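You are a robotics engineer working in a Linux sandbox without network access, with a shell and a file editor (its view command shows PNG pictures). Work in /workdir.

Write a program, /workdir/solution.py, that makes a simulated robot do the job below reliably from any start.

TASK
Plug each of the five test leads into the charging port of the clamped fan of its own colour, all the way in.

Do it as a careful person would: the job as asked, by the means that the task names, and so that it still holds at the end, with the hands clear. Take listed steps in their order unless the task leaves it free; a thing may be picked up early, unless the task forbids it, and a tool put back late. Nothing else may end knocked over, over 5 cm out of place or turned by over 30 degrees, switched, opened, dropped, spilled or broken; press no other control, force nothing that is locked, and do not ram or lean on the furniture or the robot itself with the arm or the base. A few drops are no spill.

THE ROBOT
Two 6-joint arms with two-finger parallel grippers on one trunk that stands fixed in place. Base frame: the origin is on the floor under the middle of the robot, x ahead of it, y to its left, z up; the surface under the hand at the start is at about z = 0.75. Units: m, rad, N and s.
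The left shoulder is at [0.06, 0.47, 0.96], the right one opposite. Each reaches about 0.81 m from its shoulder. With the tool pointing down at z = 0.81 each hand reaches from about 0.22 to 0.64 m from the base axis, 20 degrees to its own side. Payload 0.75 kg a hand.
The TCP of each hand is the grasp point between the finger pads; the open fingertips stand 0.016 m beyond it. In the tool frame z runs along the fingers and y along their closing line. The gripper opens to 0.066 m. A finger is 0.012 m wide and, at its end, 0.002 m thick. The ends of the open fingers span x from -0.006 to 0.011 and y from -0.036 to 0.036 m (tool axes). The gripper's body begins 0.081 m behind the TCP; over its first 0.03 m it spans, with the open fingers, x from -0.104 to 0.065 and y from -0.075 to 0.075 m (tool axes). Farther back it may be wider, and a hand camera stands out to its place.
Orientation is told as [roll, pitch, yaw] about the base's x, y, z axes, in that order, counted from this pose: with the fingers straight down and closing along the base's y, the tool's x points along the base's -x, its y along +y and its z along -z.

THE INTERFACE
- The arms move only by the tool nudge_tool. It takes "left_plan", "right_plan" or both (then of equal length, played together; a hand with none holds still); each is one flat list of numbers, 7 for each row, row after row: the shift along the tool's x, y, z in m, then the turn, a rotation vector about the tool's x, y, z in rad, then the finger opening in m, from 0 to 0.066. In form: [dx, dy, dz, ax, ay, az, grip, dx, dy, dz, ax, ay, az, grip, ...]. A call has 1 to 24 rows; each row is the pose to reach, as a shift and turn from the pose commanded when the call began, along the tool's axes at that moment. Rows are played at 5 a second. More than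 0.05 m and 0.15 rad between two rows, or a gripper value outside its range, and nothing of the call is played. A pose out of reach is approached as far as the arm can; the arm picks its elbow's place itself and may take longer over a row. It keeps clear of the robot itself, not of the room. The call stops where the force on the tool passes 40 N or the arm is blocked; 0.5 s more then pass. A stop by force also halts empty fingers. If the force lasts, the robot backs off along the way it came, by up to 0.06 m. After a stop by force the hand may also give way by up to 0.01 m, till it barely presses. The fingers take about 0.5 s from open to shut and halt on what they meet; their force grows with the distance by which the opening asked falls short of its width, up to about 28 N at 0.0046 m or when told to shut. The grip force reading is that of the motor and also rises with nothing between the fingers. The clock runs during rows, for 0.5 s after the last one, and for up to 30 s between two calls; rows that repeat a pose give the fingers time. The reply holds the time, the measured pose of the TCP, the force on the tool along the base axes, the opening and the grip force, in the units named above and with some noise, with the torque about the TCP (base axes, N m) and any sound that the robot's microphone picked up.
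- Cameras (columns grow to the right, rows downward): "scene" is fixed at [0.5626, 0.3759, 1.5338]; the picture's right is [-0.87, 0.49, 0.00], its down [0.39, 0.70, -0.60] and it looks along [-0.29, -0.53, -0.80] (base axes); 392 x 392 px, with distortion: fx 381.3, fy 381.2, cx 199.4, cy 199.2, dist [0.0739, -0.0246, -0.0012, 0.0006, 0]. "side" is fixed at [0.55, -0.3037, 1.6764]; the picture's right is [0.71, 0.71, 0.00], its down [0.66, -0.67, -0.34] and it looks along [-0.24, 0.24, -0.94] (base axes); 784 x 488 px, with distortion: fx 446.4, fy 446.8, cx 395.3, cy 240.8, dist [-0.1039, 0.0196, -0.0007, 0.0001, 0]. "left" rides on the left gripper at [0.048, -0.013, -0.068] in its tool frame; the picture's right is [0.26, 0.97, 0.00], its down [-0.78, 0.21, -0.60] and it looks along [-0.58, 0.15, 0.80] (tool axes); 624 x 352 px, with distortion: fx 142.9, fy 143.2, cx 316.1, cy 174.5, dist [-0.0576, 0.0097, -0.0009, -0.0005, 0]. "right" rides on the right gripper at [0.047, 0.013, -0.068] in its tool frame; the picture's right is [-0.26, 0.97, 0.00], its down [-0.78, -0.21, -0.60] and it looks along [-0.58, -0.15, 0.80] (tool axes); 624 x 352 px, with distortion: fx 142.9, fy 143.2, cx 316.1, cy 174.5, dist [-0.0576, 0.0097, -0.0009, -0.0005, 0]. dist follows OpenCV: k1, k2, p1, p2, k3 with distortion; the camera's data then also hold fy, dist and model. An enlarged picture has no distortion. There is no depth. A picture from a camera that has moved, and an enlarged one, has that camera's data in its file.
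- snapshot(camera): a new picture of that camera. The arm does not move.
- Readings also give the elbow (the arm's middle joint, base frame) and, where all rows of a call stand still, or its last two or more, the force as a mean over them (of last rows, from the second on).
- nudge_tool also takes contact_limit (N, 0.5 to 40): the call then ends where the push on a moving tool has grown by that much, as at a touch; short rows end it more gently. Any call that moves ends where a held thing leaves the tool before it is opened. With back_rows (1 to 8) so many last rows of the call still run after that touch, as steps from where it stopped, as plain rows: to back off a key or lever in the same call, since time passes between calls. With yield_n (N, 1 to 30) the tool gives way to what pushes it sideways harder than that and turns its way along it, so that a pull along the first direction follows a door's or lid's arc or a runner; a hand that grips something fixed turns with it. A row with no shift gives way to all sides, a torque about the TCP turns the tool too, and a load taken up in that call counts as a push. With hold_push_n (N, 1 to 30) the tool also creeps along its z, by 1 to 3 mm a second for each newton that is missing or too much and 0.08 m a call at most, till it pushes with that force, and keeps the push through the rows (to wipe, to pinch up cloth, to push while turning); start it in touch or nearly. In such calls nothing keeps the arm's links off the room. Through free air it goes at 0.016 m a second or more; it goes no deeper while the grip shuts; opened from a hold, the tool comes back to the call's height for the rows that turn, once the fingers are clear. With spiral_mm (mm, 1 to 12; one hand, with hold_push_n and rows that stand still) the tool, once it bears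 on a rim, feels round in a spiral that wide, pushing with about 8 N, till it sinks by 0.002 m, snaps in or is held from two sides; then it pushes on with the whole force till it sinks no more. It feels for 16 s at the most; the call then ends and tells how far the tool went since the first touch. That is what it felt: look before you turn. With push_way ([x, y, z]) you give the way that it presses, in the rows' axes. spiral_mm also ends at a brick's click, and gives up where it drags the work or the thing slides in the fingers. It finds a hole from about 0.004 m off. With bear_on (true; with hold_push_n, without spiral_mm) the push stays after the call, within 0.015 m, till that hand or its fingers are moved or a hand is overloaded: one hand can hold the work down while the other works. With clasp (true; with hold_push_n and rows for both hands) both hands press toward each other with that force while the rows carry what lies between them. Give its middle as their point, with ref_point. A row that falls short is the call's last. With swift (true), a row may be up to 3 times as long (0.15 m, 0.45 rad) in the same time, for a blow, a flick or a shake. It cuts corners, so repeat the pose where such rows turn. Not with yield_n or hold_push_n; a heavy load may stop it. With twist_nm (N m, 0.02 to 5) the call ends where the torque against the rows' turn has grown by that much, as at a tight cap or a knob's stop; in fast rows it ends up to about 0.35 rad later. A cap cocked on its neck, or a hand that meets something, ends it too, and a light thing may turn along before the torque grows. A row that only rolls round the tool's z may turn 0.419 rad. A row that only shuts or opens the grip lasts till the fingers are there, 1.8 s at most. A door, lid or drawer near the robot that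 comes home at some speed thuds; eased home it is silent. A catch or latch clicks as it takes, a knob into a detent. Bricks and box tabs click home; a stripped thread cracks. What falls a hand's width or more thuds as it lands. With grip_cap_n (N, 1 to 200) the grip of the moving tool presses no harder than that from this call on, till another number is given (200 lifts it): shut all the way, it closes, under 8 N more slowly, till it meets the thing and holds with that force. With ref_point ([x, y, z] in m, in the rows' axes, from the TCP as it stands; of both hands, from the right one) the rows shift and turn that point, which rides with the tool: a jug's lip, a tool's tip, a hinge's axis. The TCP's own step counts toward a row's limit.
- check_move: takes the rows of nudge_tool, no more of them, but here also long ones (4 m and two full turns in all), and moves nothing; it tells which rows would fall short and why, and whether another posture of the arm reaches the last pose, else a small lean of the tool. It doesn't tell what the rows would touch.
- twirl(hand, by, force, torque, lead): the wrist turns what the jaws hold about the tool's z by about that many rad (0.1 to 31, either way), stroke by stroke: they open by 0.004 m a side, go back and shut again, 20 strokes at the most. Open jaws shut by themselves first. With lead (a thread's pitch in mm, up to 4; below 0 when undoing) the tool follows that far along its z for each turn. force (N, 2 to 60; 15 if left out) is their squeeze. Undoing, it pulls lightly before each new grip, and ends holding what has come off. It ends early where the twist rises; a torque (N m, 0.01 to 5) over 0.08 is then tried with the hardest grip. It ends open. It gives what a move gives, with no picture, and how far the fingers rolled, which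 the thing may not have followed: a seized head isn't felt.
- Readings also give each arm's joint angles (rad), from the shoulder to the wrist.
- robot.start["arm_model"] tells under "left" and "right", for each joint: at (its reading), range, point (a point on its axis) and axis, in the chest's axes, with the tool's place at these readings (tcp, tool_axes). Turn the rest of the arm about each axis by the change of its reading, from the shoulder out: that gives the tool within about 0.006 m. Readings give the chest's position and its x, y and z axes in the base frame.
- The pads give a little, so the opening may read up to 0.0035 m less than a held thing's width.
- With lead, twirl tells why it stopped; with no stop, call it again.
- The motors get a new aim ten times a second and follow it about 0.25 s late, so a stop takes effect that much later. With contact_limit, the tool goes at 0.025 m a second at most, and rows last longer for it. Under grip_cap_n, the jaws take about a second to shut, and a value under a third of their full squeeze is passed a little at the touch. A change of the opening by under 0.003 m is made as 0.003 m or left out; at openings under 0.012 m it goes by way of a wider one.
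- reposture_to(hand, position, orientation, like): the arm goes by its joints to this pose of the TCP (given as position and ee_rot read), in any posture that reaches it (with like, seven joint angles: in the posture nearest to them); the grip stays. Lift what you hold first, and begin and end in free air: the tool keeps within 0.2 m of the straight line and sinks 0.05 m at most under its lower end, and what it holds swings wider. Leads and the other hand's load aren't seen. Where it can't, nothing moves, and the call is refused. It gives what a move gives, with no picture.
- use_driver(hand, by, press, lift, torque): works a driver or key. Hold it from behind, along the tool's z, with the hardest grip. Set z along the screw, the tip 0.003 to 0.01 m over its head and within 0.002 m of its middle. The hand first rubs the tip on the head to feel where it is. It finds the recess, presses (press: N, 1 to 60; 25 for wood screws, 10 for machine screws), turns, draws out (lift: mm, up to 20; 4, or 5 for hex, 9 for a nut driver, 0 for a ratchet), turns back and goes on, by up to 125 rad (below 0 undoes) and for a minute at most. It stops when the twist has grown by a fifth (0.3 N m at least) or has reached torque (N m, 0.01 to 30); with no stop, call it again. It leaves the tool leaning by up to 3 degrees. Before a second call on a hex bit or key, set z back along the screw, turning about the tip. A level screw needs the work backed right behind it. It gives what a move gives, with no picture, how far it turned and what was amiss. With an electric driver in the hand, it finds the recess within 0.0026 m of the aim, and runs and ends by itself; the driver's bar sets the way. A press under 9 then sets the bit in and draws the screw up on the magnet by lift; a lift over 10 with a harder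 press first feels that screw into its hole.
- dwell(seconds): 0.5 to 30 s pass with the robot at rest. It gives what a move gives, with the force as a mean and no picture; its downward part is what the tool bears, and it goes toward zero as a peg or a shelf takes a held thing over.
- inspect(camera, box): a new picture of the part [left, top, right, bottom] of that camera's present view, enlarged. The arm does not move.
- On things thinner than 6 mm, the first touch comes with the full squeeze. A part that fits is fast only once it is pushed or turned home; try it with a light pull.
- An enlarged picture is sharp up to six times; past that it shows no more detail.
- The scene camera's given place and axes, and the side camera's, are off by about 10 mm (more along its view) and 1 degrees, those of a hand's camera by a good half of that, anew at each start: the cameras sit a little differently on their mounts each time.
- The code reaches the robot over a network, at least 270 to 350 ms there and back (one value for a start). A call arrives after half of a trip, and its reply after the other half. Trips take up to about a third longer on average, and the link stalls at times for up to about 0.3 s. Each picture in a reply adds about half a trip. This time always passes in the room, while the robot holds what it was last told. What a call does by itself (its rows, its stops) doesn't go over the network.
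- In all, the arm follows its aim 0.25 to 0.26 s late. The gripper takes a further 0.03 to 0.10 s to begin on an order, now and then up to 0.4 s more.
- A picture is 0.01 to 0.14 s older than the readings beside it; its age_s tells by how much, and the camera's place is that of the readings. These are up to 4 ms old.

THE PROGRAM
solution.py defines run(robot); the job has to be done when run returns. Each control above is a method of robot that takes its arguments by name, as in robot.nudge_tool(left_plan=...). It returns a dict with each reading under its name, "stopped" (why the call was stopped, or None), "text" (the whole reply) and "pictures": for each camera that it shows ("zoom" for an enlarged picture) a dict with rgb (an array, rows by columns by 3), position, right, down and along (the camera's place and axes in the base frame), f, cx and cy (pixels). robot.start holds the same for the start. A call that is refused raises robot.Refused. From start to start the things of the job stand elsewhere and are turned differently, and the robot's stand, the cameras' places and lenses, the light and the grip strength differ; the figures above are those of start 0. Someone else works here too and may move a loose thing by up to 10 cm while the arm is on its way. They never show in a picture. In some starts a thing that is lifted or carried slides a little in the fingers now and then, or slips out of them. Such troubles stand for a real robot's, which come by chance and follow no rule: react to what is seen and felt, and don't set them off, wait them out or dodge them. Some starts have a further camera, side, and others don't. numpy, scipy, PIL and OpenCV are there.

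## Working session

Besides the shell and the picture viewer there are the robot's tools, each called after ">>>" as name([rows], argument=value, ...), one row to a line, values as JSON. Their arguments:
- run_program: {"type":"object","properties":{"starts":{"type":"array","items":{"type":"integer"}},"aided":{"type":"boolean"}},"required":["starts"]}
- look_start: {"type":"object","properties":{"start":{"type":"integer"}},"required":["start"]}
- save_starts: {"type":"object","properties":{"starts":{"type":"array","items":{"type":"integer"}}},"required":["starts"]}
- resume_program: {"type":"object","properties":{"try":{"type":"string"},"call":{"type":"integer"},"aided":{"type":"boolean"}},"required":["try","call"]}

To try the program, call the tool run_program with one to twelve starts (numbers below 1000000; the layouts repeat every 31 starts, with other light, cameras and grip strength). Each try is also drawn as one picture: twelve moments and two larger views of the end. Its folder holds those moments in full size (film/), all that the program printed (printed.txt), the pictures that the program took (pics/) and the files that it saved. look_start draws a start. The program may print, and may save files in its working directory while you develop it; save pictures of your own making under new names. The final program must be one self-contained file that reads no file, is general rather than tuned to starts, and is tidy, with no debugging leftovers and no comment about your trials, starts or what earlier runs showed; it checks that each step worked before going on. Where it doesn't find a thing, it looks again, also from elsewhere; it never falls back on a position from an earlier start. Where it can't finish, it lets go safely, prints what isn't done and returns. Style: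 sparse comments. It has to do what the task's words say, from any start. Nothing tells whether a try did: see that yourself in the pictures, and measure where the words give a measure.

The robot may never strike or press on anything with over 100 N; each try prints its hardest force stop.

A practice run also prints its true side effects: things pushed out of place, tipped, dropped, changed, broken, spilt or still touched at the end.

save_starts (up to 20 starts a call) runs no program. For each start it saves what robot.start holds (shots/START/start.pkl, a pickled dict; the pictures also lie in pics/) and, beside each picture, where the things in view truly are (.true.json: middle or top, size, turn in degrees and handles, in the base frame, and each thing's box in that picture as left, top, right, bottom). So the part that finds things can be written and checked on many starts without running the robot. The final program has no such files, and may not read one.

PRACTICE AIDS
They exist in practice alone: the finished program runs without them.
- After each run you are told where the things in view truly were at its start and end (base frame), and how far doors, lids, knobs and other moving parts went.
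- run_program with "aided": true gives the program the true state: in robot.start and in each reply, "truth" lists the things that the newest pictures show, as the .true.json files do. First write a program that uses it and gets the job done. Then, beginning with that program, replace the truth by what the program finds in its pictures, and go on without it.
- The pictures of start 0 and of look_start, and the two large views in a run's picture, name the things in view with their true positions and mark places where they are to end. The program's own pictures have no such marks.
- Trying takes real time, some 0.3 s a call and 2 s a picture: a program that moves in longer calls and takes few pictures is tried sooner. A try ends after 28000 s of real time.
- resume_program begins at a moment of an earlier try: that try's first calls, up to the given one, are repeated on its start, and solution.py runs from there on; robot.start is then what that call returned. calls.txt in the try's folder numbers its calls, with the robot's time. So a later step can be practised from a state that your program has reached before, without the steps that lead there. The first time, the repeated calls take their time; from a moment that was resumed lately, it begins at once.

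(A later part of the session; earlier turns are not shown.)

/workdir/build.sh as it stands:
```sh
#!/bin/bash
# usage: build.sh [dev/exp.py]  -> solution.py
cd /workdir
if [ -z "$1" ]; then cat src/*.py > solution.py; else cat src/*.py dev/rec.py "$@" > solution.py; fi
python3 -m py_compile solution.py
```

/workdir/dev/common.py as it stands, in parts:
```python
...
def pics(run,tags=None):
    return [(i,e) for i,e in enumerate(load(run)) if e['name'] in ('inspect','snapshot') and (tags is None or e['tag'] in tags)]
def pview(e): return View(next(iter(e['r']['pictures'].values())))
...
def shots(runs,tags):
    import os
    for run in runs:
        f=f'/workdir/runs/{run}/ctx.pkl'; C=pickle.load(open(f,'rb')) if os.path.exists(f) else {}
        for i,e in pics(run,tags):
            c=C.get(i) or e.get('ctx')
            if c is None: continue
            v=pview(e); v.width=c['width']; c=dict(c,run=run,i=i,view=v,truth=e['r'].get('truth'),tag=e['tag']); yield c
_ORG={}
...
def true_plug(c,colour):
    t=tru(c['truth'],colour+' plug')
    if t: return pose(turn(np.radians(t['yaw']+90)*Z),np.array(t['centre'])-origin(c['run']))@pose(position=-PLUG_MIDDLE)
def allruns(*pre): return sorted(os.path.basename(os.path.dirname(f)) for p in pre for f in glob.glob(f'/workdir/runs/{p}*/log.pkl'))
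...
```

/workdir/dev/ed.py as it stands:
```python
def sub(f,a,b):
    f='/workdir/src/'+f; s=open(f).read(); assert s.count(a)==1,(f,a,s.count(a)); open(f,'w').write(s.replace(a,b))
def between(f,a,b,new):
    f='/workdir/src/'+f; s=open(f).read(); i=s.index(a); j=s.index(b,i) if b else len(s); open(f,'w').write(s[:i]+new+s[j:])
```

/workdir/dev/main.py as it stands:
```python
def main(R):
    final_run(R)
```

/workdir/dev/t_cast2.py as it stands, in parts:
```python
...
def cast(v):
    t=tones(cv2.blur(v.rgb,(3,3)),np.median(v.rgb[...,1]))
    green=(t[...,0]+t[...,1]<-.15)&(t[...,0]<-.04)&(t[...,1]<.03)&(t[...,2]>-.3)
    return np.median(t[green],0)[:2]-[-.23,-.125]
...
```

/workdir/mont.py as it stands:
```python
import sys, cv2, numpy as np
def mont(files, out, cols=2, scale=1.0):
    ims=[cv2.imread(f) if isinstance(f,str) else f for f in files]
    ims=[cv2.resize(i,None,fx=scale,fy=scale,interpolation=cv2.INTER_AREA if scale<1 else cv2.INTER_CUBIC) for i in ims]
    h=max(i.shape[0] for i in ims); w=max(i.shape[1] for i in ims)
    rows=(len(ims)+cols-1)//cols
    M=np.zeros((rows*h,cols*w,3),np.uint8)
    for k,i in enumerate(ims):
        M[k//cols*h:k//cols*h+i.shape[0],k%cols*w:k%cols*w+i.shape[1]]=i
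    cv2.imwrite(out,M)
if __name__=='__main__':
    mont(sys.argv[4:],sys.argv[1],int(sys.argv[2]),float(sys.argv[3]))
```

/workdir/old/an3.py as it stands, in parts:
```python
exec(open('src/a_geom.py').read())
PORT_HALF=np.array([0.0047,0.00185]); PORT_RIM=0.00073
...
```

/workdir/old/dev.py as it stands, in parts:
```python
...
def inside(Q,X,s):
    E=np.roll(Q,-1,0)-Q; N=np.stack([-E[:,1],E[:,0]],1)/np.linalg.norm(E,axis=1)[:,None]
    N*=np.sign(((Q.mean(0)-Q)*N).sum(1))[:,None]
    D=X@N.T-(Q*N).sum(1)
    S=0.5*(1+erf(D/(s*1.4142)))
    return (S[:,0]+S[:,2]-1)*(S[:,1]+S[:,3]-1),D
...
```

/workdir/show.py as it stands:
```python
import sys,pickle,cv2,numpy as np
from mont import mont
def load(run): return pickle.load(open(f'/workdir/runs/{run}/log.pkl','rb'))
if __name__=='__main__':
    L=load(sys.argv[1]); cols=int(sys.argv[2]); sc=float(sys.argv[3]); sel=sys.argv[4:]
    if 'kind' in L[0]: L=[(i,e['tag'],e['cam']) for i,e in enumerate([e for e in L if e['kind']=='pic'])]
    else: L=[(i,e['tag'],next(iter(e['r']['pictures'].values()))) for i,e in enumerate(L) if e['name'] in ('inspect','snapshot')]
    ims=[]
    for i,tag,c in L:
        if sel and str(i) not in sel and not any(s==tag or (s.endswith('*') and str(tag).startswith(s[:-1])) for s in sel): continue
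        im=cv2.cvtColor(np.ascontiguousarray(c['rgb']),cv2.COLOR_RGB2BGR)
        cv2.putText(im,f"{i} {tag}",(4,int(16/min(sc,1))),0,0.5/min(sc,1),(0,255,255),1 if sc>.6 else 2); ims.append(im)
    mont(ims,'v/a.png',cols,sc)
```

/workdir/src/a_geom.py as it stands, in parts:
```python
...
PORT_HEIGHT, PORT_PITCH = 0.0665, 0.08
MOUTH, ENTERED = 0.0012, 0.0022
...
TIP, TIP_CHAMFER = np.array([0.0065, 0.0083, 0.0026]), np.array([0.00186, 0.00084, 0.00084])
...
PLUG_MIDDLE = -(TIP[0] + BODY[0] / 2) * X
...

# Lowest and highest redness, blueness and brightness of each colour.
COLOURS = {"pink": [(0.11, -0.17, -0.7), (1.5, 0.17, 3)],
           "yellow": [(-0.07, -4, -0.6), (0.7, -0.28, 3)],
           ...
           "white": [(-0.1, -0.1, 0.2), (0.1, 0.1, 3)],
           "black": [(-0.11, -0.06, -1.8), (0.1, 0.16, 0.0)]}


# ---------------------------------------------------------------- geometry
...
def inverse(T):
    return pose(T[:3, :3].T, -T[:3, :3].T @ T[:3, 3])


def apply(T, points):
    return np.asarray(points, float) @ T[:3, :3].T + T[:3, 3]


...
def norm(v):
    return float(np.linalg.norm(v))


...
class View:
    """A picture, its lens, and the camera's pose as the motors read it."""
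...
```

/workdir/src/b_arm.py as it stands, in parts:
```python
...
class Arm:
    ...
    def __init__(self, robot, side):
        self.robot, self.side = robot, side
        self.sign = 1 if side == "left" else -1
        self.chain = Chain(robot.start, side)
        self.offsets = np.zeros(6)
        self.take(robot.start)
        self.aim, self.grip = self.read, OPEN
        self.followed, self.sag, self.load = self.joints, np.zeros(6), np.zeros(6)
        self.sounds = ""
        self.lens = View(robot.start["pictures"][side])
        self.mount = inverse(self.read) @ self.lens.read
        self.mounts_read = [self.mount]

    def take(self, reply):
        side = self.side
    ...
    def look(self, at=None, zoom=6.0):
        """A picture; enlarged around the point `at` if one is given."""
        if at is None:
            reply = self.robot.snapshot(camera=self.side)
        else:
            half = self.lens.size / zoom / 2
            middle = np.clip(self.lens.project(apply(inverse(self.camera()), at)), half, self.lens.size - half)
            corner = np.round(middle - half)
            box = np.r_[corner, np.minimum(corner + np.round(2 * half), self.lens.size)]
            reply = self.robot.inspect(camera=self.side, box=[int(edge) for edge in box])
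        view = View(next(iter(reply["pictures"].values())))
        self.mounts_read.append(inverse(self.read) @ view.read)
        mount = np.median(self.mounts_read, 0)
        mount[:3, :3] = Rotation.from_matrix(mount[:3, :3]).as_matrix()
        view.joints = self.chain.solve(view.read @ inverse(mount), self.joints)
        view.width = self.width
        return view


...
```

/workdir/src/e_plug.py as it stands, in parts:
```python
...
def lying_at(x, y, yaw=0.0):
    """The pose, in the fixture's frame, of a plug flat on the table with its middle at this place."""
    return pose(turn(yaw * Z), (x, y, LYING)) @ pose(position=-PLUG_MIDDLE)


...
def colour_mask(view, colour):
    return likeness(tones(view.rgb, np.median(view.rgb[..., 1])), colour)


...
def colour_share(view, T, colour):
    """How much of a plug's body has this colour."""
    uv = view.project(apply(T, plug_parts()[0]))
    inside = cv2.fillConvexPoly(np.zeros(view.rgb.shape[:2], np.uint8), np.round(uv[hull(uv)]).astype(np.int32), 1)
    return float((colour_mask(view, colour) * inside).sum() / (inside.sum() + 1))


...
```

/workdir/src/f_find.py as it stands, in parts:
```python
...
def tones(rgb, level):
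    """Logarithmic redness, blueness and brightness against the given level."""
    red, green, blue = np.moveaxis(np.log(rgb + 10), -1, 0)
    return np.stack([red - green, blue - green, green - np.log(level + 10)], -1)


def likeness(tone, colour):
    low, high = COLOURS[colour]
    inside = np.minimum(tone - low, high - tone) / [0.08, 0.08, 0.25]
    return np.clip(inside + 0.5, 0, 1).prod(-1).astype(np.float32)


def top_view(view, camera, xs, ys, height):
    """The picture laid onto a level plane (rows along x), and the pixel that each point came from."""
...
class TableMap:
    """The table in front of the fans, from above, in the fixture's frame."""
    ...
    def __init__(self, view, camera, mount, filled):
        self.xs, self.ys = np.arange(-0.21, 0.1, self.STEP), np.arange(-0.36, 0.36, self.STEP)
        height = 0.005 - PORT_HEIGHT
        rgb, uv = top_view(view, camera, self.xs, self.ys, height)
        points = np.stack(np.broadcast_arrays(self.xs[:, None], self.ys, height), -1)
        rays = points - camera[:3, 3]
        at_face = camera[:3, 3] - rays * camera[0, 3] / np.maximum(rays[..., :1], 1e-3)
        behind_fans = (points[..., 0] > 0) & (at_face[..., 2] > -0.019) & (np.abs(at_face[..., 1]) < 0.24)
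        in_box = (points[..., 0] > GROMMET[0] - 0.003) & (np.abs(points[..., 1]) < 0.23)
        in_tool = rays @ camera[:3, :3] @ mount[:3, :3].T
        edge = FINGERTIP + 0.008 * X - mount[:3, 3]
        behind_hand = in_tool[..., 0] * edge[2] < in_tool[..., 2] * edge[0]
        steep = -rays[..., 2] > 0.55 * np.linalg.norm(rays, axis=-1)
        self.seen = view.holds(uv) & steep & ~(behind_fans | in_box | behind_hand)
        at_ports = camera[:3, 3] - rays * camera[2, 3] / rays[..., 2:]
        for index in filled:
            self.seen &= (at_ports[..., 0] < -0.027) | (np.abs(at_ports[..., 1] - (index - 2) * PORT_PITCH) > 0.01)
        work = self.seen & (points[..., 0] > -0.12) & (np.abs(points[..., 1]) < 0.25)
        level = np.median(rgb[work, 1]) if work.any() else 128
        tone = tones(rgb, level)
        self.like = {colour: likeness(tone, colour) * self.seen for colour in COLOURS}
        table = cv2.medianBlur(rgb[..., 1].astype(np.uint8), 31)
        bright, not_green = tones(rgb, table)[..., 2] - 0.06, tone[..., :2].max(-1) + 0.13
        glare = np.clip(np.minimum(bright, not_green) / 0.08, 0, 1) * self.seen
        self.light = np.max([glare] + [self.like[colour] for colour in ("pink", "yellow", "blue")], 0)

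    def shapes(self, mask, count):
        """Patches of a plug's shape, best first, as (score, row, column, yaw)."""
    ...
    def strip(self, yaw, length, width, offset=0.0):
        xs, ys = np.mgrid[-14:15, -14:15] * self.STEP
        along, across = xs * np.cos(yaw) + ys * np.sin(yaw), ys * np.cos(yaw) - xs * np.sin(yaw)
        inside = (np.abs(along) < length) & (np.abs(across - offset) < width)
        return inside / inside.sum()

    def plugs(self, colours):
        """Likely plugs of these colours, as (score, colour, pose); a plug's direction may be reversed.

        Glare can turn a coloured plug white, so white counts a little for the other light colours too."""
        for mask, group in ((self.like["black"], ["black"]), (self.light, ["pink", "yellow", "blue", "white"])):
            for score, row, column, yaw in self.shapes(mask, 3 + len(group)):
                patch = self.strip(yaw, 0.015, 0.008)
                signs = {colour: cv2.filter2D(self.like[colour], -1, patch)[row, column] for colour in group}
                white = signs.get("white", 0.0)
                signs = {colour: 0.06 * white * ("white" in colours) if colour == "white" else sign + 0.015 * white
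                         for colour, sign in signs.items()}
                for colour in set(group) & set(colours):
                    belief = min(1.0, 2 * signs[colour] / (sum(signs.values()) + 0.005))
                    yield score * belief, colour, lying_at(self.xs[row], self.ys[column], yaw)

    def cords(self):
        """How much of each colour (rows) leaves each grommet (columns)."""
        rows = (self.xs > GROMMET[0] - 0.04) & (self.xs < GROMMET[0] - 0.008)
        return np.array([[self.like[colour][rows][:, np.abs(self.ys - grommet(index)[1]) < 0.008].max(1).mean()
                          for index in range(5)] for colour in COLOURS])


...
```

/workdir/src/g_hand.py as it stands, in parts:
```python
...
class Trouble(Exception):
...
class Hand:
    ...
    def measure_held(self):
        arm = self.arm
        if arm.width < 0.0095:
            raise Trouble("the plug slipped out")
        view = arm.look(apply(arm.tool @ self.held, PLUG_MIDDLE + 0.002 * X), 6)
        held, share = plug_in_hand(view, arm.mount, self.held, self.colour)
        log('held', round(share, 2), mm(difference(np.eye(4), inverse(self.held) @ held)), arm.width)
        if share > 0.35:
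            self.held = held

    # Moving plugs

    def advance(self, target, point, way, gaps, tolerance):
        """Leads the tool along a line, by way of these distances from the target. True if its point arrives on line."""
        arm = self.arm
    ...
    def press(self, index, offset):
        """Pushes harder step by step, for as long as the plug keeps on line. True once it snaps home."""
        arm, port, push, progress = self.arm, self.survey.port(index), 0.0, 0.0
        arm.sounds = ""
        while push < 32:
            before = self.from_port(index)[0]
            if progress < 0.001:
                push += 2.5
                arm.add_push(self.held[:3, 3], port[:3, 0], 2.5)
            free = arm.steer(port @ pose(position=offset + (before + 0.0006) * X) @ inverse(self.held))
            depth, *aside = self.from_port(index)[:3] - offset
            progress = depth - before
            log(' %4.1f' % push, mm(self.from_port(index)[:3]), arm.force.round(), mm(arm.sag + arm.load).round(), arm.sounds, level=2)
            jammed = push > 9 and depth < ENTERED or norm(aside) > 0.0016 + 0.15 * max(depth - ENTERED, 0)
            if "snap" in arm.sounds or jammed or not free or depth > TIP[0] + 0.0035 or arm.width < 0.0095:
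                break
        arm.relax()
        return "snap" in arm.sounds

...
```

```bash
cd /workdir; cat dev/ed.py; python3 - <<'E'
from dev.ed import *
sub('a_geom.py','''# Lowest and highest redness, blueness and brightness of each colour.
''','''# The bench mat's redness and blueness; the lowest and highest redness, blueness and brightness of each colour.
MAT = (-0.23, -0.125)
''')
sub('b_arm.py','''        self.mounts_read = [self.mount]
''','''        self.mounts_read = [self.mount]
        self.cast = colour_cast(self.lens.rgb)
''')
sub('b_arm.py','''        self.mounts_read.append(inverse(self.read) @ view.read)
''','''        view.rgb = balanced(view.rgb, self.cast)
        self.mounts_read.append(inverse(self.read) @ view.read)
''')
sub('f_find.py','''def likeness(tone, colour):''','''def colour_cast(rgb):
    """A camera's surplus of red, green and blue, judged by the green mat."""
    red, blue, bright = np.moveaxis(tones(cv2.blur(rgb, (3, 3)), np.median(rgb[..., 1])), -1, 0)
    mat = (red + blue < -0.15) & (red < -0.04) & (blue < 0.03) & (bright > -0.3)
    if mat.mean() < 0.05:
        return np.zeros(3)
    return np.clip([np.median(red[mat]) - MAT[0], 0, np.median(blue[mat]) - MAT[1]], -0.12, 0.12)


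def balanced(rgb, cast):
    """The picture without its cast; what is overexposed has none."""
    share = np.clip((255 - rgb.max(-1, keepdims=True)) / 40, 0, 1)
    return np.clip((rgb + 10) * np.exp(-cast * share) - 10, 0, 255).astype(np.float32)


def likeness(tone, colour):''')
sub('g_hand.py','''            jammed = push > 9 and depth < ENTERED or norm(aside) > 0.0016 + 0.15 * max(depth - ENTERED, 0)
            if "snap" in arm.sounds or jammed or not free or depth > TIP[0] + 0.0035 or arm.width < 0.0095:
                break''','''            jammed = depth < ENTERED and push > (9 if progress < 0.0004 else 14)
            astray = norm(aside) > 0.0016 + 0.15 * max(depth - ENTERED, 0) or depth > TIP[0] + 0.0035
            if "snap" in arm.sounds or jammed or astray or not free or arm.width < 0.0095:
                break''')
sub('../dev/common.py','''        for i,e in pics(run,tags):
            c=C.get(i) or e.get('ctx')
            if c is None: continue
            v=pview(e);''','''        P0=load(run)[0]['r']['pictures']; cast={s:colour_cast(View(P0[s]).rgb) for s in ('left','right') if s in P0}
        for i,e in pics(run,tags):
            c=C.get(i) or e.get('ctx')
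            if c is None: continue
            v=pview(e); v.rgb=balanced(v.rgb,cast.get(e['kw']['camera'],np.zeros(3)));''')
E
python3 -m dev.t_scan 018 019 020 023 030 | grep -v "    bad"; python3 -m dev.t_close 023 030 | grep lying
```

```text
def sub(f,a,b):
    f='/workdir/src/'+f; s=open(f).read(); assert s.count(a)==1,(f,a,s.count(a)); open(f,'w').write(s.replace(a,b))
def between(f,a,b,new):
    f='/workdir/src/'+f; s=open(f).read(); i=s.index(a); j=s.index(b,i) if b else len(s); open(f,'w').write(s[:i]+new+s[j:])
pink 107 good [0.49 0.61 0.96 1.  ] bad [0.41 0.53 0.63 0.73]
    low [0.49 0.27 1.  ] ('030_start8', 88)
    low [0.57 0.27 1.  ] ('023_start8', 31)
yellow 89 good [0.6  0.76 0.86 0.96] bad [0.56 0.64 0.78 1.  ]
    low [0.6  0.51 1.  ] ('020_start3', 220)
    low [0.68 0.74 1.  ] ('023_start4', 397)
blue 59 good [0.57 0.72 0.99 1.  ] bad [0.27 0.49 0.59 0.82]
    low [0.57 0.69 1.  ] ('019_start1', 74)
    low [0.63 0.44 1.  ] ('019_start3', 75)
white 65 good [0.48 0.66 1.   1.  ] bad [0.34 0.44 0.86 0.93]
    low [0.48 0.06 1.  ] ('019_start1', 108)
    low [0.54 0.01 1.  ] ('020_start1', 64)
black 94 good [0.85 0.94 0.99 1.  ] bad [0.37 0.45 0.58 0.66]
    low [0.85 0.44 1.  ] ('019_start3', 142)
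    low [0.92 0.61 1.  ] ('018_start0', 237)
('measure_lying', 'black') 9 min [0.   0.   0.   0.   0.85] max [0.01 0.   0.   0.   0.91]
('measure_lying', 'blue') 9 min [0.   0.   0.81 0.   0.  ] max [0.   0.   0.92 0.   0.  ]
('measure_lying', 'pink') 16 min [0.42 0.   0.   0.   0.  ] max [0.99 0.   0.   0.46 0.  ]
('measure_lying', 'white') 9 min [0.   0.   0.   0.78 0.07] max [0.   0.   0.   0.86 0.12]
('measure_lying', 'yellow') 18 min [0.   0.73 0.   0.   0.  ] max [0.   0.96 0.   0.   0.  ]
```

```bash
cd /workdir; cat > dev/t_sign.py <<'E'
from dev.common import *
import collections
R=collections.defaultdict(list); G=["pink", "yellow", "blue", "white"]; ims=[]
for c in shots(allruns(*sys.argv[1:]),['scan']):
    if not c['truth']: continue
    t=TableMap(c['view'],c['camera'],c['mount'],[])
    for sc,i,j,yaw in t.shapes(t.light,7):
        for col in G:
            tp=true_plug(c,col)
            if tp is None or tp[2,3]>-.03 or norm(apply(tp,PLUG_MIDDLE)[:2]-[t.xs[i],t.ys[j]])>.008: continue
            s=[cv2.filter2D(t.like[k],-1,t.strip(yaw,0.015,0.008))[i,j] for k in G]
            s2=[cv2.filter2D(t.like[k],-1,t.strip(yaw,0.021,0.011))[i,j] for k in G]
            R[col].append((s[G.index(col)],c['run'],c['i'],sc,s,s2))
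for col,rows in R.items():
    print(col,len(rows))
    rows.sort(key=lambda r:r[0] if col!='white' else -sum(r[4][:3]))
    for r in rows[:5]: print('   ',r[1],r[2],round(r[3],2),np.round(r[4],3),np.round(r[5],3))
E
python3 -m dev.t_sign 018 019 020 023 030
```

```text
pink 104
    030_start8 88 1.0 [0.011 0.    0.    0.638] [0.006 0.    0.    0.396]
    023_start8 31 0.99 [0.015 0.    0.    0.587] [0.008 0.    0.    0.363]
    030_start8 31 1.0 [0.016 0.    0.    0.603] [0.009 0.    0.    0.376]
    023_start8 105 1.0 [0.017 0.    0.    0.639] [0.009 0.    0.    0.394]
    023_start8 122 1.0 [0.017 0.    0.    0.641] [0.009 0.    0.    0.397]
white 65
    020_start1 64 1.0 [0.    0.072 0.    0.656] [0.    0.046 0.    0.379]
    023_start1 64 1.0 [0.    0.068 0.    0.643] [0.    0.044 0.    0.373]
    019_start1 108 0.82 [0.    0.    0.068 0.726] [ 0.    -0.     0.082  0.423]
    019_start2 140 0.85 [ 0.     0.031 -0.     0.697] [0.    0.043 0.    0.464]
    019_start1 50 1.0 [0.    0.009 0.    0.698] [0.    0.045 0.    0.399]
yellow 86
    020_start3 94 1.0 [0.    0.249 0.    0.046] [0.    0.155 0.    0.064]
    030_start3 84 1.0 [0.    0.281 0.    0.   ] [-0.     0.173 -0.     0.043]
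    020_start3 63 1.0 [ 0.     0.283 -0.     0.248] [-0.     0.193  0.     0.156]
    023_start3 91 1.0 [ 0.   0.3  0.  -0. ] [ 0.     0.187 -0.     0.045]
    023_start8 155 1.0 [-0.     0.31   0.     0.005] [-0.     0.185  0.     0.05 ]
blue 57
    020_start3 63 0.99 [ 0.    -0.     0.122  0.021] [-0.     0.     0.074  0.03 ]
    030_start3 62 0.99 [-0.     0.     0.134  0.019] [-0.     0.     0.079  0.032]
    019_start3 121 0.96 [-0.     0.     0.145  0.025] [-0.    -0.     0.095  0.046]
    019_start3 25 0.98 [0.    0.    0.159 0.056] [ 0.    -0.     0.103  0.053]
    023_start8 71 0.99 [ 0.    -0.     0.162  0.052] [ 0.    -0.     0.085  0.056]
```

```bash
cd /workdir; cat > dev/t_x.py <<'E'
from dev.common import *
ims=[]
for run,idx,col in (('030_start8',88,'pink'),('030_start8',88,'white'),('030_start3',62,'blue'),('020_start3',94,'yellow'),('030_start3',31,'pink')):
    for c in shots([run],['scan']):
        if abs(c['i']-idx)>1: continue
        t=TableMap(c['view'],c['camera'],c['mount'],[]); m=apply(true_plug(c,col),PLUG_MIDDLE); i,j=np.searchsorted(t.xs,m[0]),np.searchsorted(t.ys,m[1])
        rgb,uv=top_view(c['view'],c['camera'],t.xs,t.ys,0.005-PORT_HEIGHT)
        ims.append(cv2.resize(bgr(rgb[i-45:i+25,j-25:j+25]),None,fx=5,fy=5,interpolation=cv2.INTER_CUBIC))
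        print(col,np.median(rgb[i-4:i+5,j-2:j+3].reshape(-1,3),0), rgb[i,j-7:j+8].round().astype(int).tolist())
cv2.imwrite('v/a.png',np.hstack(ims))
E
python3 -m dev.t_x
```

```text
pink [229.3776 233.2754 243.2964] [[130, 154, 134], [137, 149, 133], [203, 199, 197], [228, 231, 238], [226, 231, 241], [234, 237, 246], [236, 239, 246], [227, 233, 243], [228, 232, 244], [229, 234, 240], [218, 218, 222], [128, 129, 117], [123, 141, 123], [124, 147, 128], [128, 156, 136]]
white [229.6678 233.8203 244.0679] [[148, 187, 163], [153, 186, 167], [166, 194, 182], [229, 237, 237], [229, 232, 243], [232, 236, 244], [231, 233, 246], [227, 228, 242], [233, 236, 247], [228, 230, 243], [231, 236, 240], [174, 178, 181], [116, 130, 121], [108, 129, 114], [117, 142, 125]]
blue [182.8438 246.2715 254.701 ] [[156, 190, 171], [144, 173, 158], [133, 168, 167], [184, 246, 253], [182, 247, 254], [184, 246, 254], [183, 247, 255], [181, 246, 254], [179, 244, 252], [182, 246, 254], [146, 208, 244], [102, 135, 160], [129, 146, 137], [136, 154, 141], [144, 164, 151]]
yellow [254.2975 254.6826 220.8645] [[159, 184, 163], [152, 171, 148], [191, 198, 144], [255, 255, 215], [253, 253, 224], [253, 254, 224], [254, 255, 223], [250, 253, 218], [254, 255, 219], [255, 255, 209], [251, 249, 161], [142, 140, 93], [142, 154, 138], [142, 160, 143], [148, 165, 148]]
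pink [250.646  212.1318 206.1113] [[90, 111, 92], [86, 103, 87], [91, 89, 77], [250, 225, 217], [252, 218, 210], [245, 209, 205], [247, 210, 205], [249, 212, 206], [249, 214, 208], [254, 215, 209], [234, 192, 188], [141, 124, 116], [141, 146, 136], [137, 148, 137], [131, 145, 132]]
```

View /workdir/v/a.png

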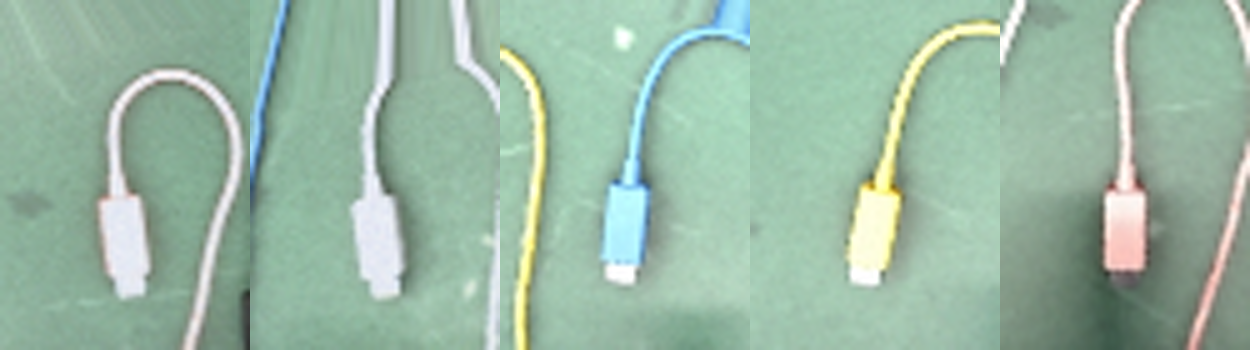

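```bash
cd /workdir; python3 - <<'E'
from dev.ed import *
between('f_find.py','''        for mask, group in ((self.like["black"]''','''    def cords(self):''','''        if "black" in colours:
            for score, row, column, yaw in self.shapes(self.like["black"], 4):
                yield score, "black", lying_at(self.xs[row], self.ys[column], yaw)
        for score, row, column, yaw in self.shapes(self.light, 7):
            white, *tints = (cv2.filter2D(self.like[colour], -1, self.strip(yaw, 0.015, 0.008))[row, column]
                             for colour in ("white", *TINTED))
            signs = np.r_[0.065 * white, np.add(tints, 0.02 * white)] / (sum(tints) + 0.06 * white + 0.005)
            for colour, sign in zip(("white", *TINTED), signs):
                if colour in colours:
                    yield score * np.sqrt(np.clip(sign, 0, 1)), colour, lying_at(self.xs[row], self.ys[column], yaw)

''')
sub('f_find.py','''[self.like[colour] for colour in ("pink", "yellow", "blue")], 0)''','''[self.like[colour] for colour in TINTED], 0)''')
sub('a_geom.py','''           "black": [(-0.11, -0.06, -1.8), (0.1, 0.16, 0.0)]}
''','''           "black": [(-0.11, -0.06, -1.8), (0.1, 0.16, 0.0)]}
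TINTED = ("pink", "yellow", "blue")
''')
sub('e_plug.py','''    """How much of a plug's body has this colour."""
''','''    """How much of a plug's body has this colour. White that has a tinted rim is glare."""
''')
sub('e_plug.py','''    return float((colour_mask(view, colour) * inside).sum() / (inside.sum() + 1))
''','''    share = float((colour_mask(view, colour) * inside).sum() / (inside.sum() + 1))
    if colour == "white":
        share -= 2 * sum(colour_share(view, T, tint) for tint in TINTED)
    return max(share, 0.0)
''')
sub('g_hand.py','''        if share > 0.35:
            self.held = held
''','''        if share > 0.35:
            self.held = held
            for tint in TINTED:
                if tint != self.colour and colour_share(view, inverse(arm.mount) @ held, tint) > 0.5:
                    self.colour = tint
                    raise Trouble(f"the {tint} plug was taken for it")
''')
E
python3 -m dev.t_scan 018 019 020 023 030; ./build.sh dev/main.py
```

```text
pink 107 good [0.61 0.7  0.82 0.93] bad [0.53 0.55 0.62 0.72]
    bad [0.61 0.72 1.  ] ('019_start2', 48) [ 3. 96.] []
    bad [0.85 0.7  1.  ] ('019_start1', 87) [-27.  93.] ['pink']
    bad [0.85 0.69 1.  ] ('019_start1', 50) [-27.  93.] ['pink']
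    bad [0.83 0.68 1.  ] ('019_start1', 53) [-27.  93.] ['pink']
    low [0.61 0.72 1.  ] ('019_start2', 48)
    low [0.66 0.54 1.  ] ('030_start8', 88)
yellow 89 good [0.59 0.72 0.85 0.96] bad [0.55 0.62 0.75 0.88]
    bad [0.82 0.88 1.  ] ('020_start7', 213) [ -25.5 -220.5] []
    bad [0.71 0.87 1.  ] ('023_start1', 249) [   6.  -136.5] []
    bad [0.99 0.85 1.  ] ('020_start1', 64) [-37.5 -18. ] ['white']
    bad [0.99 0.85 1.  ] ('023_start1', 64) [-37.5 -18. ] ['white']
    low [0.59 0.5  1.  ] ('020_start3', 220)
    low [0.67 0.55 1.  ] ('023_start3', 237)
blue 59 good [0.55 0.72 0.96 0.98] bad [0.55 0.55 0.55 0.69]
    bad [0.   0.69 0.09] ('019_start1', 108) [-30.  -73.5] ['white']
    bad [0.97 0.58 1.  ] ('019_start2', 94) [  1.5 -58.5] []
    bad [0.   0.56 0.  ] ('019_start1', 82) [ -3. -75.] []
    bad [1.   0.55 1.  ] ('023_start4', 88) [ -28.5 -114. ] []
    low [0.55 0.55 1.  ] ('019_start1', 74)
    low [0.61 0.42 1.  ] ('019_start3', 75)
white 65 good [0.52 0.65 0.98 0.98] bad [0.35 0.45 0.83 0.88]
    bad [0.98 0.88 1.  ] ('030_start8', 88) [-78.  87.] ['pink']
    bad [0.98 0.83 1.  ] ('023_start8', 105) [-78.  87.] ['pink']
    bad [0.98 0.83 1.  ] ('023_start8', 31) [-78.  87.] ['pink']
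    bad [0.98 0.83 1.  ] ('023_start8', 122) [-78.  87.] ['pink']
    low [0.52 0.15 1.  ] ('019_start1', 108)
    low [0.6  0.07 1.  ] ('020_start1', 64)
black 94 good [0.85 0.94 0.99 1.  ] bad [0.37 0.45 0.58 0.66]
    bad [0.95 0.66 1.  ] ('020_start3', 338) [-178.5  163.5] []
    bad [0.95 0.62 1.  ] ('020_start3', 389) [-178.5  162. ] []
    bad [1.   0.62 1.  ] ('020_start5', 254) [-169.5  -28.5] []
    bad [0.92 0.61 1.  ] ('018_start0', 237) [  6. 339.] []
    low [0.85 0.44 1.  ] ('019_start3', 142)
    low [0.92 0.61 1.  ] ('018_start0', 237)
```

>>> run_program(starts=[9,10,11,36,38,62], aided=true)

```text
start 9: the program ran to its end; ended at 535 s after 362 calls; force stops 0; side effects: none; picture: runs/032_start9/film.png
truly, at the start (base frame, m): black test lead middle [0.363, 0.166, 0.753]; black plug middle [0.389, 0.137, 0.754], turned -89.0 degrees; pink test lead middle [0.361, 0.097, 0.753]; pink plug middle [0.38, 0.069, 0.754], turned -94.0 degrees; white test lead middle [0.353, 0.021, 0.753]; white plug middle [0.355, -0.005, 0.754], turned -93.0 degrees; blue test lead middle [0.368, -0.045, 0.753]; blue plug middle [0.391, -0.062, 0.754], turned -91.0 degrees; yellow test lead middle [0.367, -0.122, 0.753]; yellow plug middle [0.391, -0.142, 0.754], turned -96.0 degrees
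truly, at the end (base frame, m): black test lead middle [0.369, 0.134, 0.785]; black plug middle [0.391, 0.08, 0.817], turned -90.0 degrees; pink test lead middle [0.38, 0.153, 0.779]; pink plug middle [0.391, 0.16, 0.817], turned -90.0 degrees; white test lead middle [0.37, -0.028, 0.787]; white plug middle [0.391, -0.08, 0.817], turned -90.0 degrees; blue test lead middle [0.369, -0.105, 0.785]; blue plug middle [0.391, -0.16, 0.817], turned -90.0 degrees; yellow test lead middle [0.393, -0.058, 0.771]; yellow plug middle [0.391, 0.0, 0.817], turned -90.0 degrees
All five leads are plugged in.

start 10: the program ran to its end; ended at 537 s after 357 calls; force stops 0; side effects: none; picture: runs/032_start10/film.png
truly, at the start (base frame, m): black test lead middle [0.356, 0.212, 0.753]; black plug middle [0.365, 0.172, 0.754], turned -95.0 degrees; pink test lead middle [0.346, 0.152, 0.753]; pink plug middle [0.32, 0.129, 0.754], turned -87.0 degrees; white test lead middle [0.366, 0.051, 0.753]; white plug middle [0.396, 0.023, 0.754], turned -86.0 degrees; blue test lead middle [0.364, -0.034, 0.753]; blue plug middle [0.389, -0.069, 0.754], turned -90.0 degrees; yellow test lead middle [0.349, -0.089, 0.753]; yellow plug middle [0.34, -0.117, 0.754], turned -95.0 degrees
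truly, at the end (base frame, m): black test lead middle [0.37, 0.182, 0.787]; black plug middle [0.391, 0.13, 0.817], turned -90.0 degrees; pink test lead middle [0.383, 0.201, 0.783]; pink plug middle [0.391, 0.21, 0.817], turned -90.0 degrees; white test lead middle [0.369, 0.025, 0.785]; white plug middle [0.391, -0.03, 0.817], turned -90.0 degrees; blue test lead middle [0.369, -0.056, 0.786]; blue plug middle [0.391, -0.11, 0.817], turned -90.0 degrees; yellow test lead middle [0.389, -0.01, 0.774]; yellow plug middle [0.391, 0.05, 0.817], turned -90.0 degrees
All five leads are plugged in.

start 11: the program ran to its end; ended at 555 s after 345 calls; force stops 0; side effects: none; picture: runs/032_start11/film.png
truly, at the start (base frame, m): black test lead middle [0.35, 0.174, 0.753]; black plug middle [0.344, 0.145, 0.754], turned -88.0 degrees; pink test lead middle [0.347, 0.093, 0.753]; pink plug middle [0.327, 0.064, 0.754], turned -86.0 degrees; white test lead middle [0.352, 0.017, 0.753]; white plug middle [0.352, -0.015, 0.754], turned -95.0 degrees; blue test lead middle [0.357, -0.07, 0.753]; blue plug middle [0.37, -0.103, 0.754], turned -95.0 degrees; yellow test lead middle [0.354, -0.132, 0.753]; yellow plug middle [0.355, -0.148, 0.754], turned -85.0 degrees
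truly, at the end (base frame, m): black test lead middle [0.371, 0.133, 0.79]; black plug middle [0.391, 0.08, 0.817], turned -90.0 degrees; pink test lead middle [0.382, 0.15, 0.784]; pink plug middle [0.391, 0.16, 0.817], turned -90.0 degrees; white test lead middle [0.371, -0.028, 0.788]; white plug middle [0.391, -0.08, 0.817], turned -90.0 degrees; blue test lead middle [0.37, -0.107, 0.788]; blue plug middle [0.391, -0.16, 0.817], turned -90.0 degrees; yellow test lead middle [0.391, -0.059, 0.774]; yellow plug middle [0.391, 0.0, 0.817], turned -90.0 degrees
All five leads are plugged in.

start 36: the program ran to its end; ended at 1055 s after 650 calls; force stops 0; side effects: none; picture: runs/032_start36/film.png
truly, at the start (base frame, m): black test lead middle [0.398, 0.222, 0.753]; black plug middle [0.384, 0.189, 0.754], turned -91.0 degrees; pink test lead middle [0.4, 0.162, 0.753]; pink plug middle [0.386, 0.141, 0.754], turned -95.0 degrees; white test lead middle [0.398, 0.066, 0.753]; white plug middle [0.385, 0.033, 0.754], turned -94.0 degrees; blue test lead middle [0.401, -0.006, 0.753]; blue plug middle [0.394, -0.029, 0.754], turned -90.0 degrees; yellow test lead middle [0.412, -0.113, 0.753]; yellow plug middle [0.434, -0.142, 0.754], turned -83.0 degrees
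truly, at the end (base frame, m): black test lead middle [0.421, 0.185, 0.791]; black plug middle [0.441, 0.13, 0.817], turned -89.0 degrees; pink test lead middle [0.43, 0.2, 0.786]; pink plug middle [0.44, 0.21, 0.818], turned -90.0 degrees; white test lead middle [0.42, 0.025, 0.786]; white plug middle [0.441, -0.03, 0.817], turned -90.0 degrees; blue test lead middle [0.421, -0.056, 0.788]; blue plug middle [0.441, -0.11, 0.817], turned -90.0 degrees; yellow test lead middle [0.405, -0.119, 0.753]; yellow plug middle [0.399, -0.184, 0.757], turned -93.0 degrees
yellow lead: the plug sits badly in the fingers
yellow lead: the plug sits badly in the fingers
yellow lead: the fingers did not close on the plug
yellow lead: the fingers did not close on the plug
yellow lead: the plug is out of reach
yellow lead: the plug is out of reach
yellow lead: the plug was not found
Not plugged in: yellow

start 38: the program ran to its end; ended at 499 s after 334 calls; force stops 0; side effects: none; picture: runs/032_start38/film.png
truly, at the start (base frame, m): black test lead middle [0.297, 0.117, 0.753]; black plug middle [0.276, 0.078, 0.754], turned -93.0 degrees; pink test lead middle [0.31, 0.045, 0.753]; pink plug middle [0.329, 0.021, 0.754], turned -89.0 degrees; white test lead middle [0.313, -0.02, 0.753]; white plug middle [0.333, -0.037, 0.754], turned -89.0 degrees; blue test lead middle [0.302, -0.112, 0.753]; blue plug middle [0.302, -0.139, 0.754], turned -92.0 degrees; yellow test lead middle [0.317, -0.229, 0.753]; yellow plug middle [0.345, -0.27, 0.754], turned -86.0 degrees
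truly, at the end (base frame, m): black test lead middle [0.321, 0.087, 0.789]; black plug middle [0.341, 0.03, 0.817], turned -90.0 degrees; pink test lead middle [0.327, 0.1, 0.781]; pink plug middle [0.341, 0.11, 0.817], turned -90.0 degrees; white test lead middle [0.319, -0.076, 0.785]; white plug middle [0.341, -0.13, 0.817], turned -90.0 degrees; blue test lead middle [0.321, -0.157, 0.789]; blue plug middle [0.341, -0.21, 0.817], turned -90.0 degrees; yellow test lead middle [0.341, -0.109, 0.772]; yellow plug middle [0.341, -0.05, 0.817], turned -90.0 degrees
All five leads are plugged in.

start 62: the program ran to its end; ended at 1852 s after 914 calls; force stops 0; side effects: none; picture: runs/032_start62/film.png
truly, at the start (base frame, m): black test lead middle [0.352, 0.086, 0.753]; black plug middle [0.348, 0.068, 0.754], turned -86.0 degrees; pink test lead middle [0.351, -0.006, 0.753]; pink plug middle [0.348, -0.033, 0.754], turned -86.0 degrees; white test lead middle [0.351, -0.095, 0.753]; white plug middle [0.348, -0.134, 0.754], turned -94.0 degrees; blue test lead middle [0.355, -0.18, 0.753]; blue plug middle [0.36, -0.218, 0.754], turned -90.0 degrees; yellow test lead middle [0.359, -0.237, 0.753]; yellow plug middle [0.376, -0.251, 0.754], turned -93.0 degrees
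truly, at the end (base frame, m): black test lead middle [0.373, 0.063, 0.789]; black plug middle [0.376, 0.028, 0.768], turned -90.0 degrees; pink test lead middle [0.376, 0.048, 0.782]; pink plug middle [0.391, 0.06, 0.817], turned -90.0 degrees; white test lead middle [0.37, -0.127, 0.786]; white plug middle [0.391, -0.18, 0.817], turned -90.0 degrees; blue test lead middle [0.37, -0.207, 0.788]; blue plug middle [0.391, -0.26, 0.817], turned -90.0 degrees; yellow test lead middle [0.39, -0.16, 0.773]; yellow plug middle [0.391, -0.1, 0.817], turned -90.0 degrees
pink lead: the plug was not found
pink lead: the plug was not found
pink lead: the plug was not found
pink lead: the plug was not found
black lead: the plug is out of reach
black lead: the plug is out of reach
black lead: the plug is out of reach
black lead: the plug is out of reach
black lead: the plug was not found
black lead: the plug is out of reach
black lead: the plug is out of reach
Not plugged in: black
```

```bash
cd /workdir; ./brief.sh 032 | cut -c1-260 | awk '/==/{p=($2~/36|62/)} p||/FAIL|TROUBLE|==/'
```

```text
== 032_start10
85:blue r0.35 in L0.94 P(0,1,3 w11.2) H0.84 H0.88 FAIL(1.6,-0.5,-0.2) H0.87 OK(7.6,-0.3,-0.2) Sbl0.92/0.5 
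242:pink l0.35 in L0.92 P(-1,-0,1 w11.2) H0.7 H0.8 FAIL(0.4,-0.2,-0.4) H0.82 OK(6.5,0.2,0.6) Spi0.94/-0.2 
== 032_start11
229:pink l0.35 in L0.9 P(0,-0,1 w11.2) H0.77 H0.82 FAIL(1.2,1.1,-0.4) H0.78 OK(7.9,0.5,0.8) Spi0.91/0.9 
== 032_start36
F[(0.97)] left 8/8 F[(1.0)] right 8/8 
62:yellow r0.35 mv L0.98 P(-0,-1,1 w11.6) H0.88 
84:blue r0.35 in L0.92 P(0,-1,1 w11.2) H0.85 H0.88 OK(7.7,-0.6,1.2) Sbl0.89/1.0 
123:white r0.45 in L0.95 P(-1,0,1 w11.2) H0.81 H0.87 FAIL(0.5,1.4,0.3) H0.85 FAIL(1.0,-0.1,0.1) H0.85 FAIL(0.3,1.4,0.2) H0.85 FAIL(0.1,1.2,0.2) H0.85 FAIL(0.6,0.6,-0.6) H0.85 OK(6.9,-0.5,0.2) Swh0.89/-0.1 
241:pink l0.35 mv L0.97 
245:pink l0.35 mv L0.58 P(-0,-1,1 w11.2) H0.7 
266:black l0.35 in L0.88 P(-1,-1,1 w11.2) H0.78 H0.72 OK(7.8,1.1,0.7) Sbl0.89/0.7 
305:pink l0.35 in L0.41 L0.92 P(-0,0,0 w11.6) H0.71 H0.85 FAIL(1.5,-0.6,0.1) H0.76 FAIL(2.2,-0.1,-0.3) H0.78 FAIL(1.8,-0.3,-0.3) H0.81 OK(8.0,0.9,2.8) Spi0.77/1.3 
399:yellow r0.65 in L0.83 P(-0,0,1 w11.2) H0.57[dx-1 dz-5 p194] H0.7 
  418 TROUBLE yellow the plug sits badly in the fingers 
430:yellow r0.65 in L0.5 P(-0,0,1 w13.5) P(1,2,4 w11.2) H0.65[dx0 dz-3 p99] H0.67 
  454 TROUBLE yellow the plug sits badly in the fingers 
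466:yellow r0.65 in L0.49 P(-0,0,0 w13.5) P(1,1,4 w13.5) 
  488 TROUBLE yellow the fingers did not close on the plug 
491:yellow r0.65 in L0.4 L0.44 
512:yellow r0.65 in L0.47 P(-1,-1,0 w13.2) P(1,4,5 w0.0) 
  535 TROUBLE yellow the fingers did not close on the plug 
538:yellow r0.65 in L0.35 L0.35 
559:yellow r0.65 in L0.37 L0.37 
  581 TROUBLE yellow the plug is out of reach 
595:yellow r0.65 in L0.29 L0.31 
  617 TROUBLE yellow the plug is out of reach Sye0.33/-4.7 Sye0.29/-4.7 
  636 TROUBLE yellow the plug was not found Spi0.88/1.1 Sbl0.87/0.7 Swh0.91/0.2 Sbl0.87/0.7
== 032_start38
63:blue r0.35 in L0.97 P(-0,-0,1 w11.2) H0.94 H0.9 FAIL(1.7,0.3,-0.3) H0.88 FAIL(0.8,1.0,-0.1) H0.93 OK(7.3,-0.1,0.4) Sbl0.89/0.1 
== 032_start62
F[(1.0)] left 8/8 F[(1.0)] right 9/9 
63:yellow r0.35 mv L0.9 P(-1,0,0 w11.2) H0.94 
86:blue r0.35 in L0.89 P(0,-0,1 w11.2) H0.8 H0.89 OK(7.8,-0.0,-0.3) Sbl0.89/0.5 
126:white r0.35 in L0.97 P(-1,-0,0 w11.2) H0.8 H0.82 OK(7.2,-0.0,-0.1) Swh0.84/0.3 
163:pink r0.35 mv L0.19 L0.32 
182:pink r0.35 mv L0.29 L0.17 
202:pink r0.35 mv L0.23 L0.4 Spi0.25/-5.3 Spi0.25/-4.5 
  228 TROUBLE pink the plug was not found 
234:pink r0.35 mv L0.2 L0.2 
254:pink r0.35 mv L0.3 L0.17 
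274:pink r0.35 mv L0.17 L0.16 Spi0.23/-5.3 Spi0.24/-4.5 
  300 TROUBLE pink the plug was not found 
306:pink r0.35 mv L0.25 L0.16 
326:pink r0.35 mv L0.31 L0.17 
346:pink r0.35 mv L0.28 L0.14 Spi0.34/-4.5 Spi0.21/-4.0 
  372 TROUBLE pink the plug was not found 
378:pink r0.35 mv L0.25 L0.2 
398:pink r0.35 mv L0.21 L0.16 
418:pink r0.35 mv L0.13 L0.19 Spi0.21/-4.6 Spi0.27/-4.1 
  444 TROUBLE pink the plug was not found 
444:yellow r0.45 in L0.89 P(-1,1,1 w11.2) H0.81 H0.86 OK(7.5,0.1,-0.1) Sye0.91/0.2 
483:black l0.35 in L0.98 P(-0,-0,1 w11.2) H0.88 H0.77 FAIL(0.0,1.7,-0.9) H0.87 OK(7.7,0.3,-0.3) Sbl0.8/0.3 
542:pink l0.35 in L0.37 L0.56 P(-0,0,1 w11.2) H0.72 
  563 ! carry heard: pop
 H0.61[dx-0 dz-3 p122] FAIL(-0.5,-0.5,-0.0) H0.58 FAIL(0.2,-0.3,0.2) H0.61 FAIL(0.1,-2.6,0.4) H0.63 FAIL(0.0,-1.1,0.4) H0.62 FAIL(0.7,0.4,-1.4) H0.69 FAIL(0.7,0.7,-0.3) H0.64 OK(7.7,0.2,-0.3) Spi0.91/0.4 Spi0.93/0.5 Sbl0.29/-5.3 Sbl0.27/-4.5 Sye0.87/0.2 Swh0.8
  722 TROUBLE black the plug is out of reach 
736:black l0.35 in L0.0 L0.0 
  758 TROUBLE black the plug is out of reach 
772:black l0.35 in L0.0 L0.0 
  794 TROUBLE black the plug is out of reach 
808:black l0.35 in L0.0 L0.0 
830:black l0.45 in L0.0 L0.0 
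  851 TROUBLE black the plug is out of reach Sbl0.26/-5.1 Sbl0.26/-4.6 
  871 TROUBLE black the plug was not found 
  886 TROUBLE black the plug is out of reach 
  900 TROUBLE black the plug is out of reach Spi0.92/0.6 Sye0.89/0.0 Swh0.89/0.1 Sbl0.86/0.4
== 032_start9
224:pink l0.45 in L0.92 P(-1,-0,1 w11.2) H0.79 H0.84 FAIL(0.5,-1.5,0.3) H0.82 FAIL(0.5,-1.5,0.2) H0.82 OK(6.7,0.0,0.1) Spi0.91/-0.0 
```

```bash
cd /workdir; grep -n "seen\|lying\|TAKE" runs/032_start62/full.txt | sed -n 1,32p | cut -c1-110; python3 show.py 032_start62 4 0.6 31 62 165 168 171 184 187 546
```

```text
6:[63]   seen black 0.99 [-54. 168.] 0.0
7:[63]   seen white 0.99 [-54. -36.] -0.2
8:[63]   seen pink 0.95 [-58.5  66. ] 0.2
9:[63]   seen yellow 0.99 [ -28.5 -151.5] -0.2
10:[63]   seen blue 0.73 [ -45. -120.] -0.2
12:[63] TAKE yellow right pitch 0.35 to [ -37.5 -223.   -62.2]
13:[66] lying 0.9 [ -26.4 -150.7   -0.2] [-0.01  0.01 -0.05]
25:[86]   seen yellow 0.99 [ -52.5 -219. ] -0.39
27:[86] TAKE blue right pitch 0.35 to [   6.5 -160.     0. ]
29:[92] lying 0.89 [ -41.2 -118.2   -0.4] [-0.    0.01 -0.  ]
59:[126] TAKE white right pitch 0.35 to [  6.5 -80.    0. ]
61:[132] lying 0.97 [-54.7 -34.5  -0.1] [-0.   -0.   -0.08]
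88:[163] TAKE pink right pitch 0.35 to [-37.5  17.  -62.2]
89:[166] lying 0.19 [-54.2  67.2  -0.1] [-0.01  0.02  0.06]
90:[168] lying 0.32 [-54.4  67.3  -0.2] [-0.01  0.02  0.06]
91:[182]   seen pink 0.65 [-52.5  67.5] 0.0
93:[182] TAKE pink right pitch 0.35 to [-37.5  17.  -62.2]
94:[186] lying 0.29 [-54.5  67.4   0.1] [-0.01  0.01  0.06]
95:[188] lying 0.17 [-54.9  67.1   0.1] [-0.01  0.01  0.06]
96:[202]   seen pink 0.47 [-75.   67.5] 0.0
98:[202] TAKE pink right pitch 0.35 to [-37.5  17.  -62.2]
99:[206] lying 0.23 [-55.3  67.3   0.9] [-0.04  0.04  0.05]
100:[208] lying 0.4 [-55.8  67.4   0.8] [-0.05  0.05  0.05]
104:[234]   seen pink 0.92 [-54.  66.] 0.0
106:[234] TAKE pink right pitch 0.35 to [-37.5  17.  -62.2]
107:[238] lying 0.2 [-54.6  67.    0.1] [-0.01  0.01  0.06]
108:[240] lying 0.2 [-54.9  67.3   0.1] [-0.01  0.01  0.06]
109:[254]   seen pink 0.65 [-55.5  67.5] 0.0
111:[254] TAKE pink right pitch 0.35 to [-37.5  17.  -62.2]
112:[258] lying 0.3 [-54.3  67.3   0. ] [-0.01  0.01  0.06]
113:[260] lying 0.17 [-54.7  67.1   0.2] [-0.    0.01  0.06]
114:[274]   seen pink 0.47 [-75.   67.5] 0.0
```

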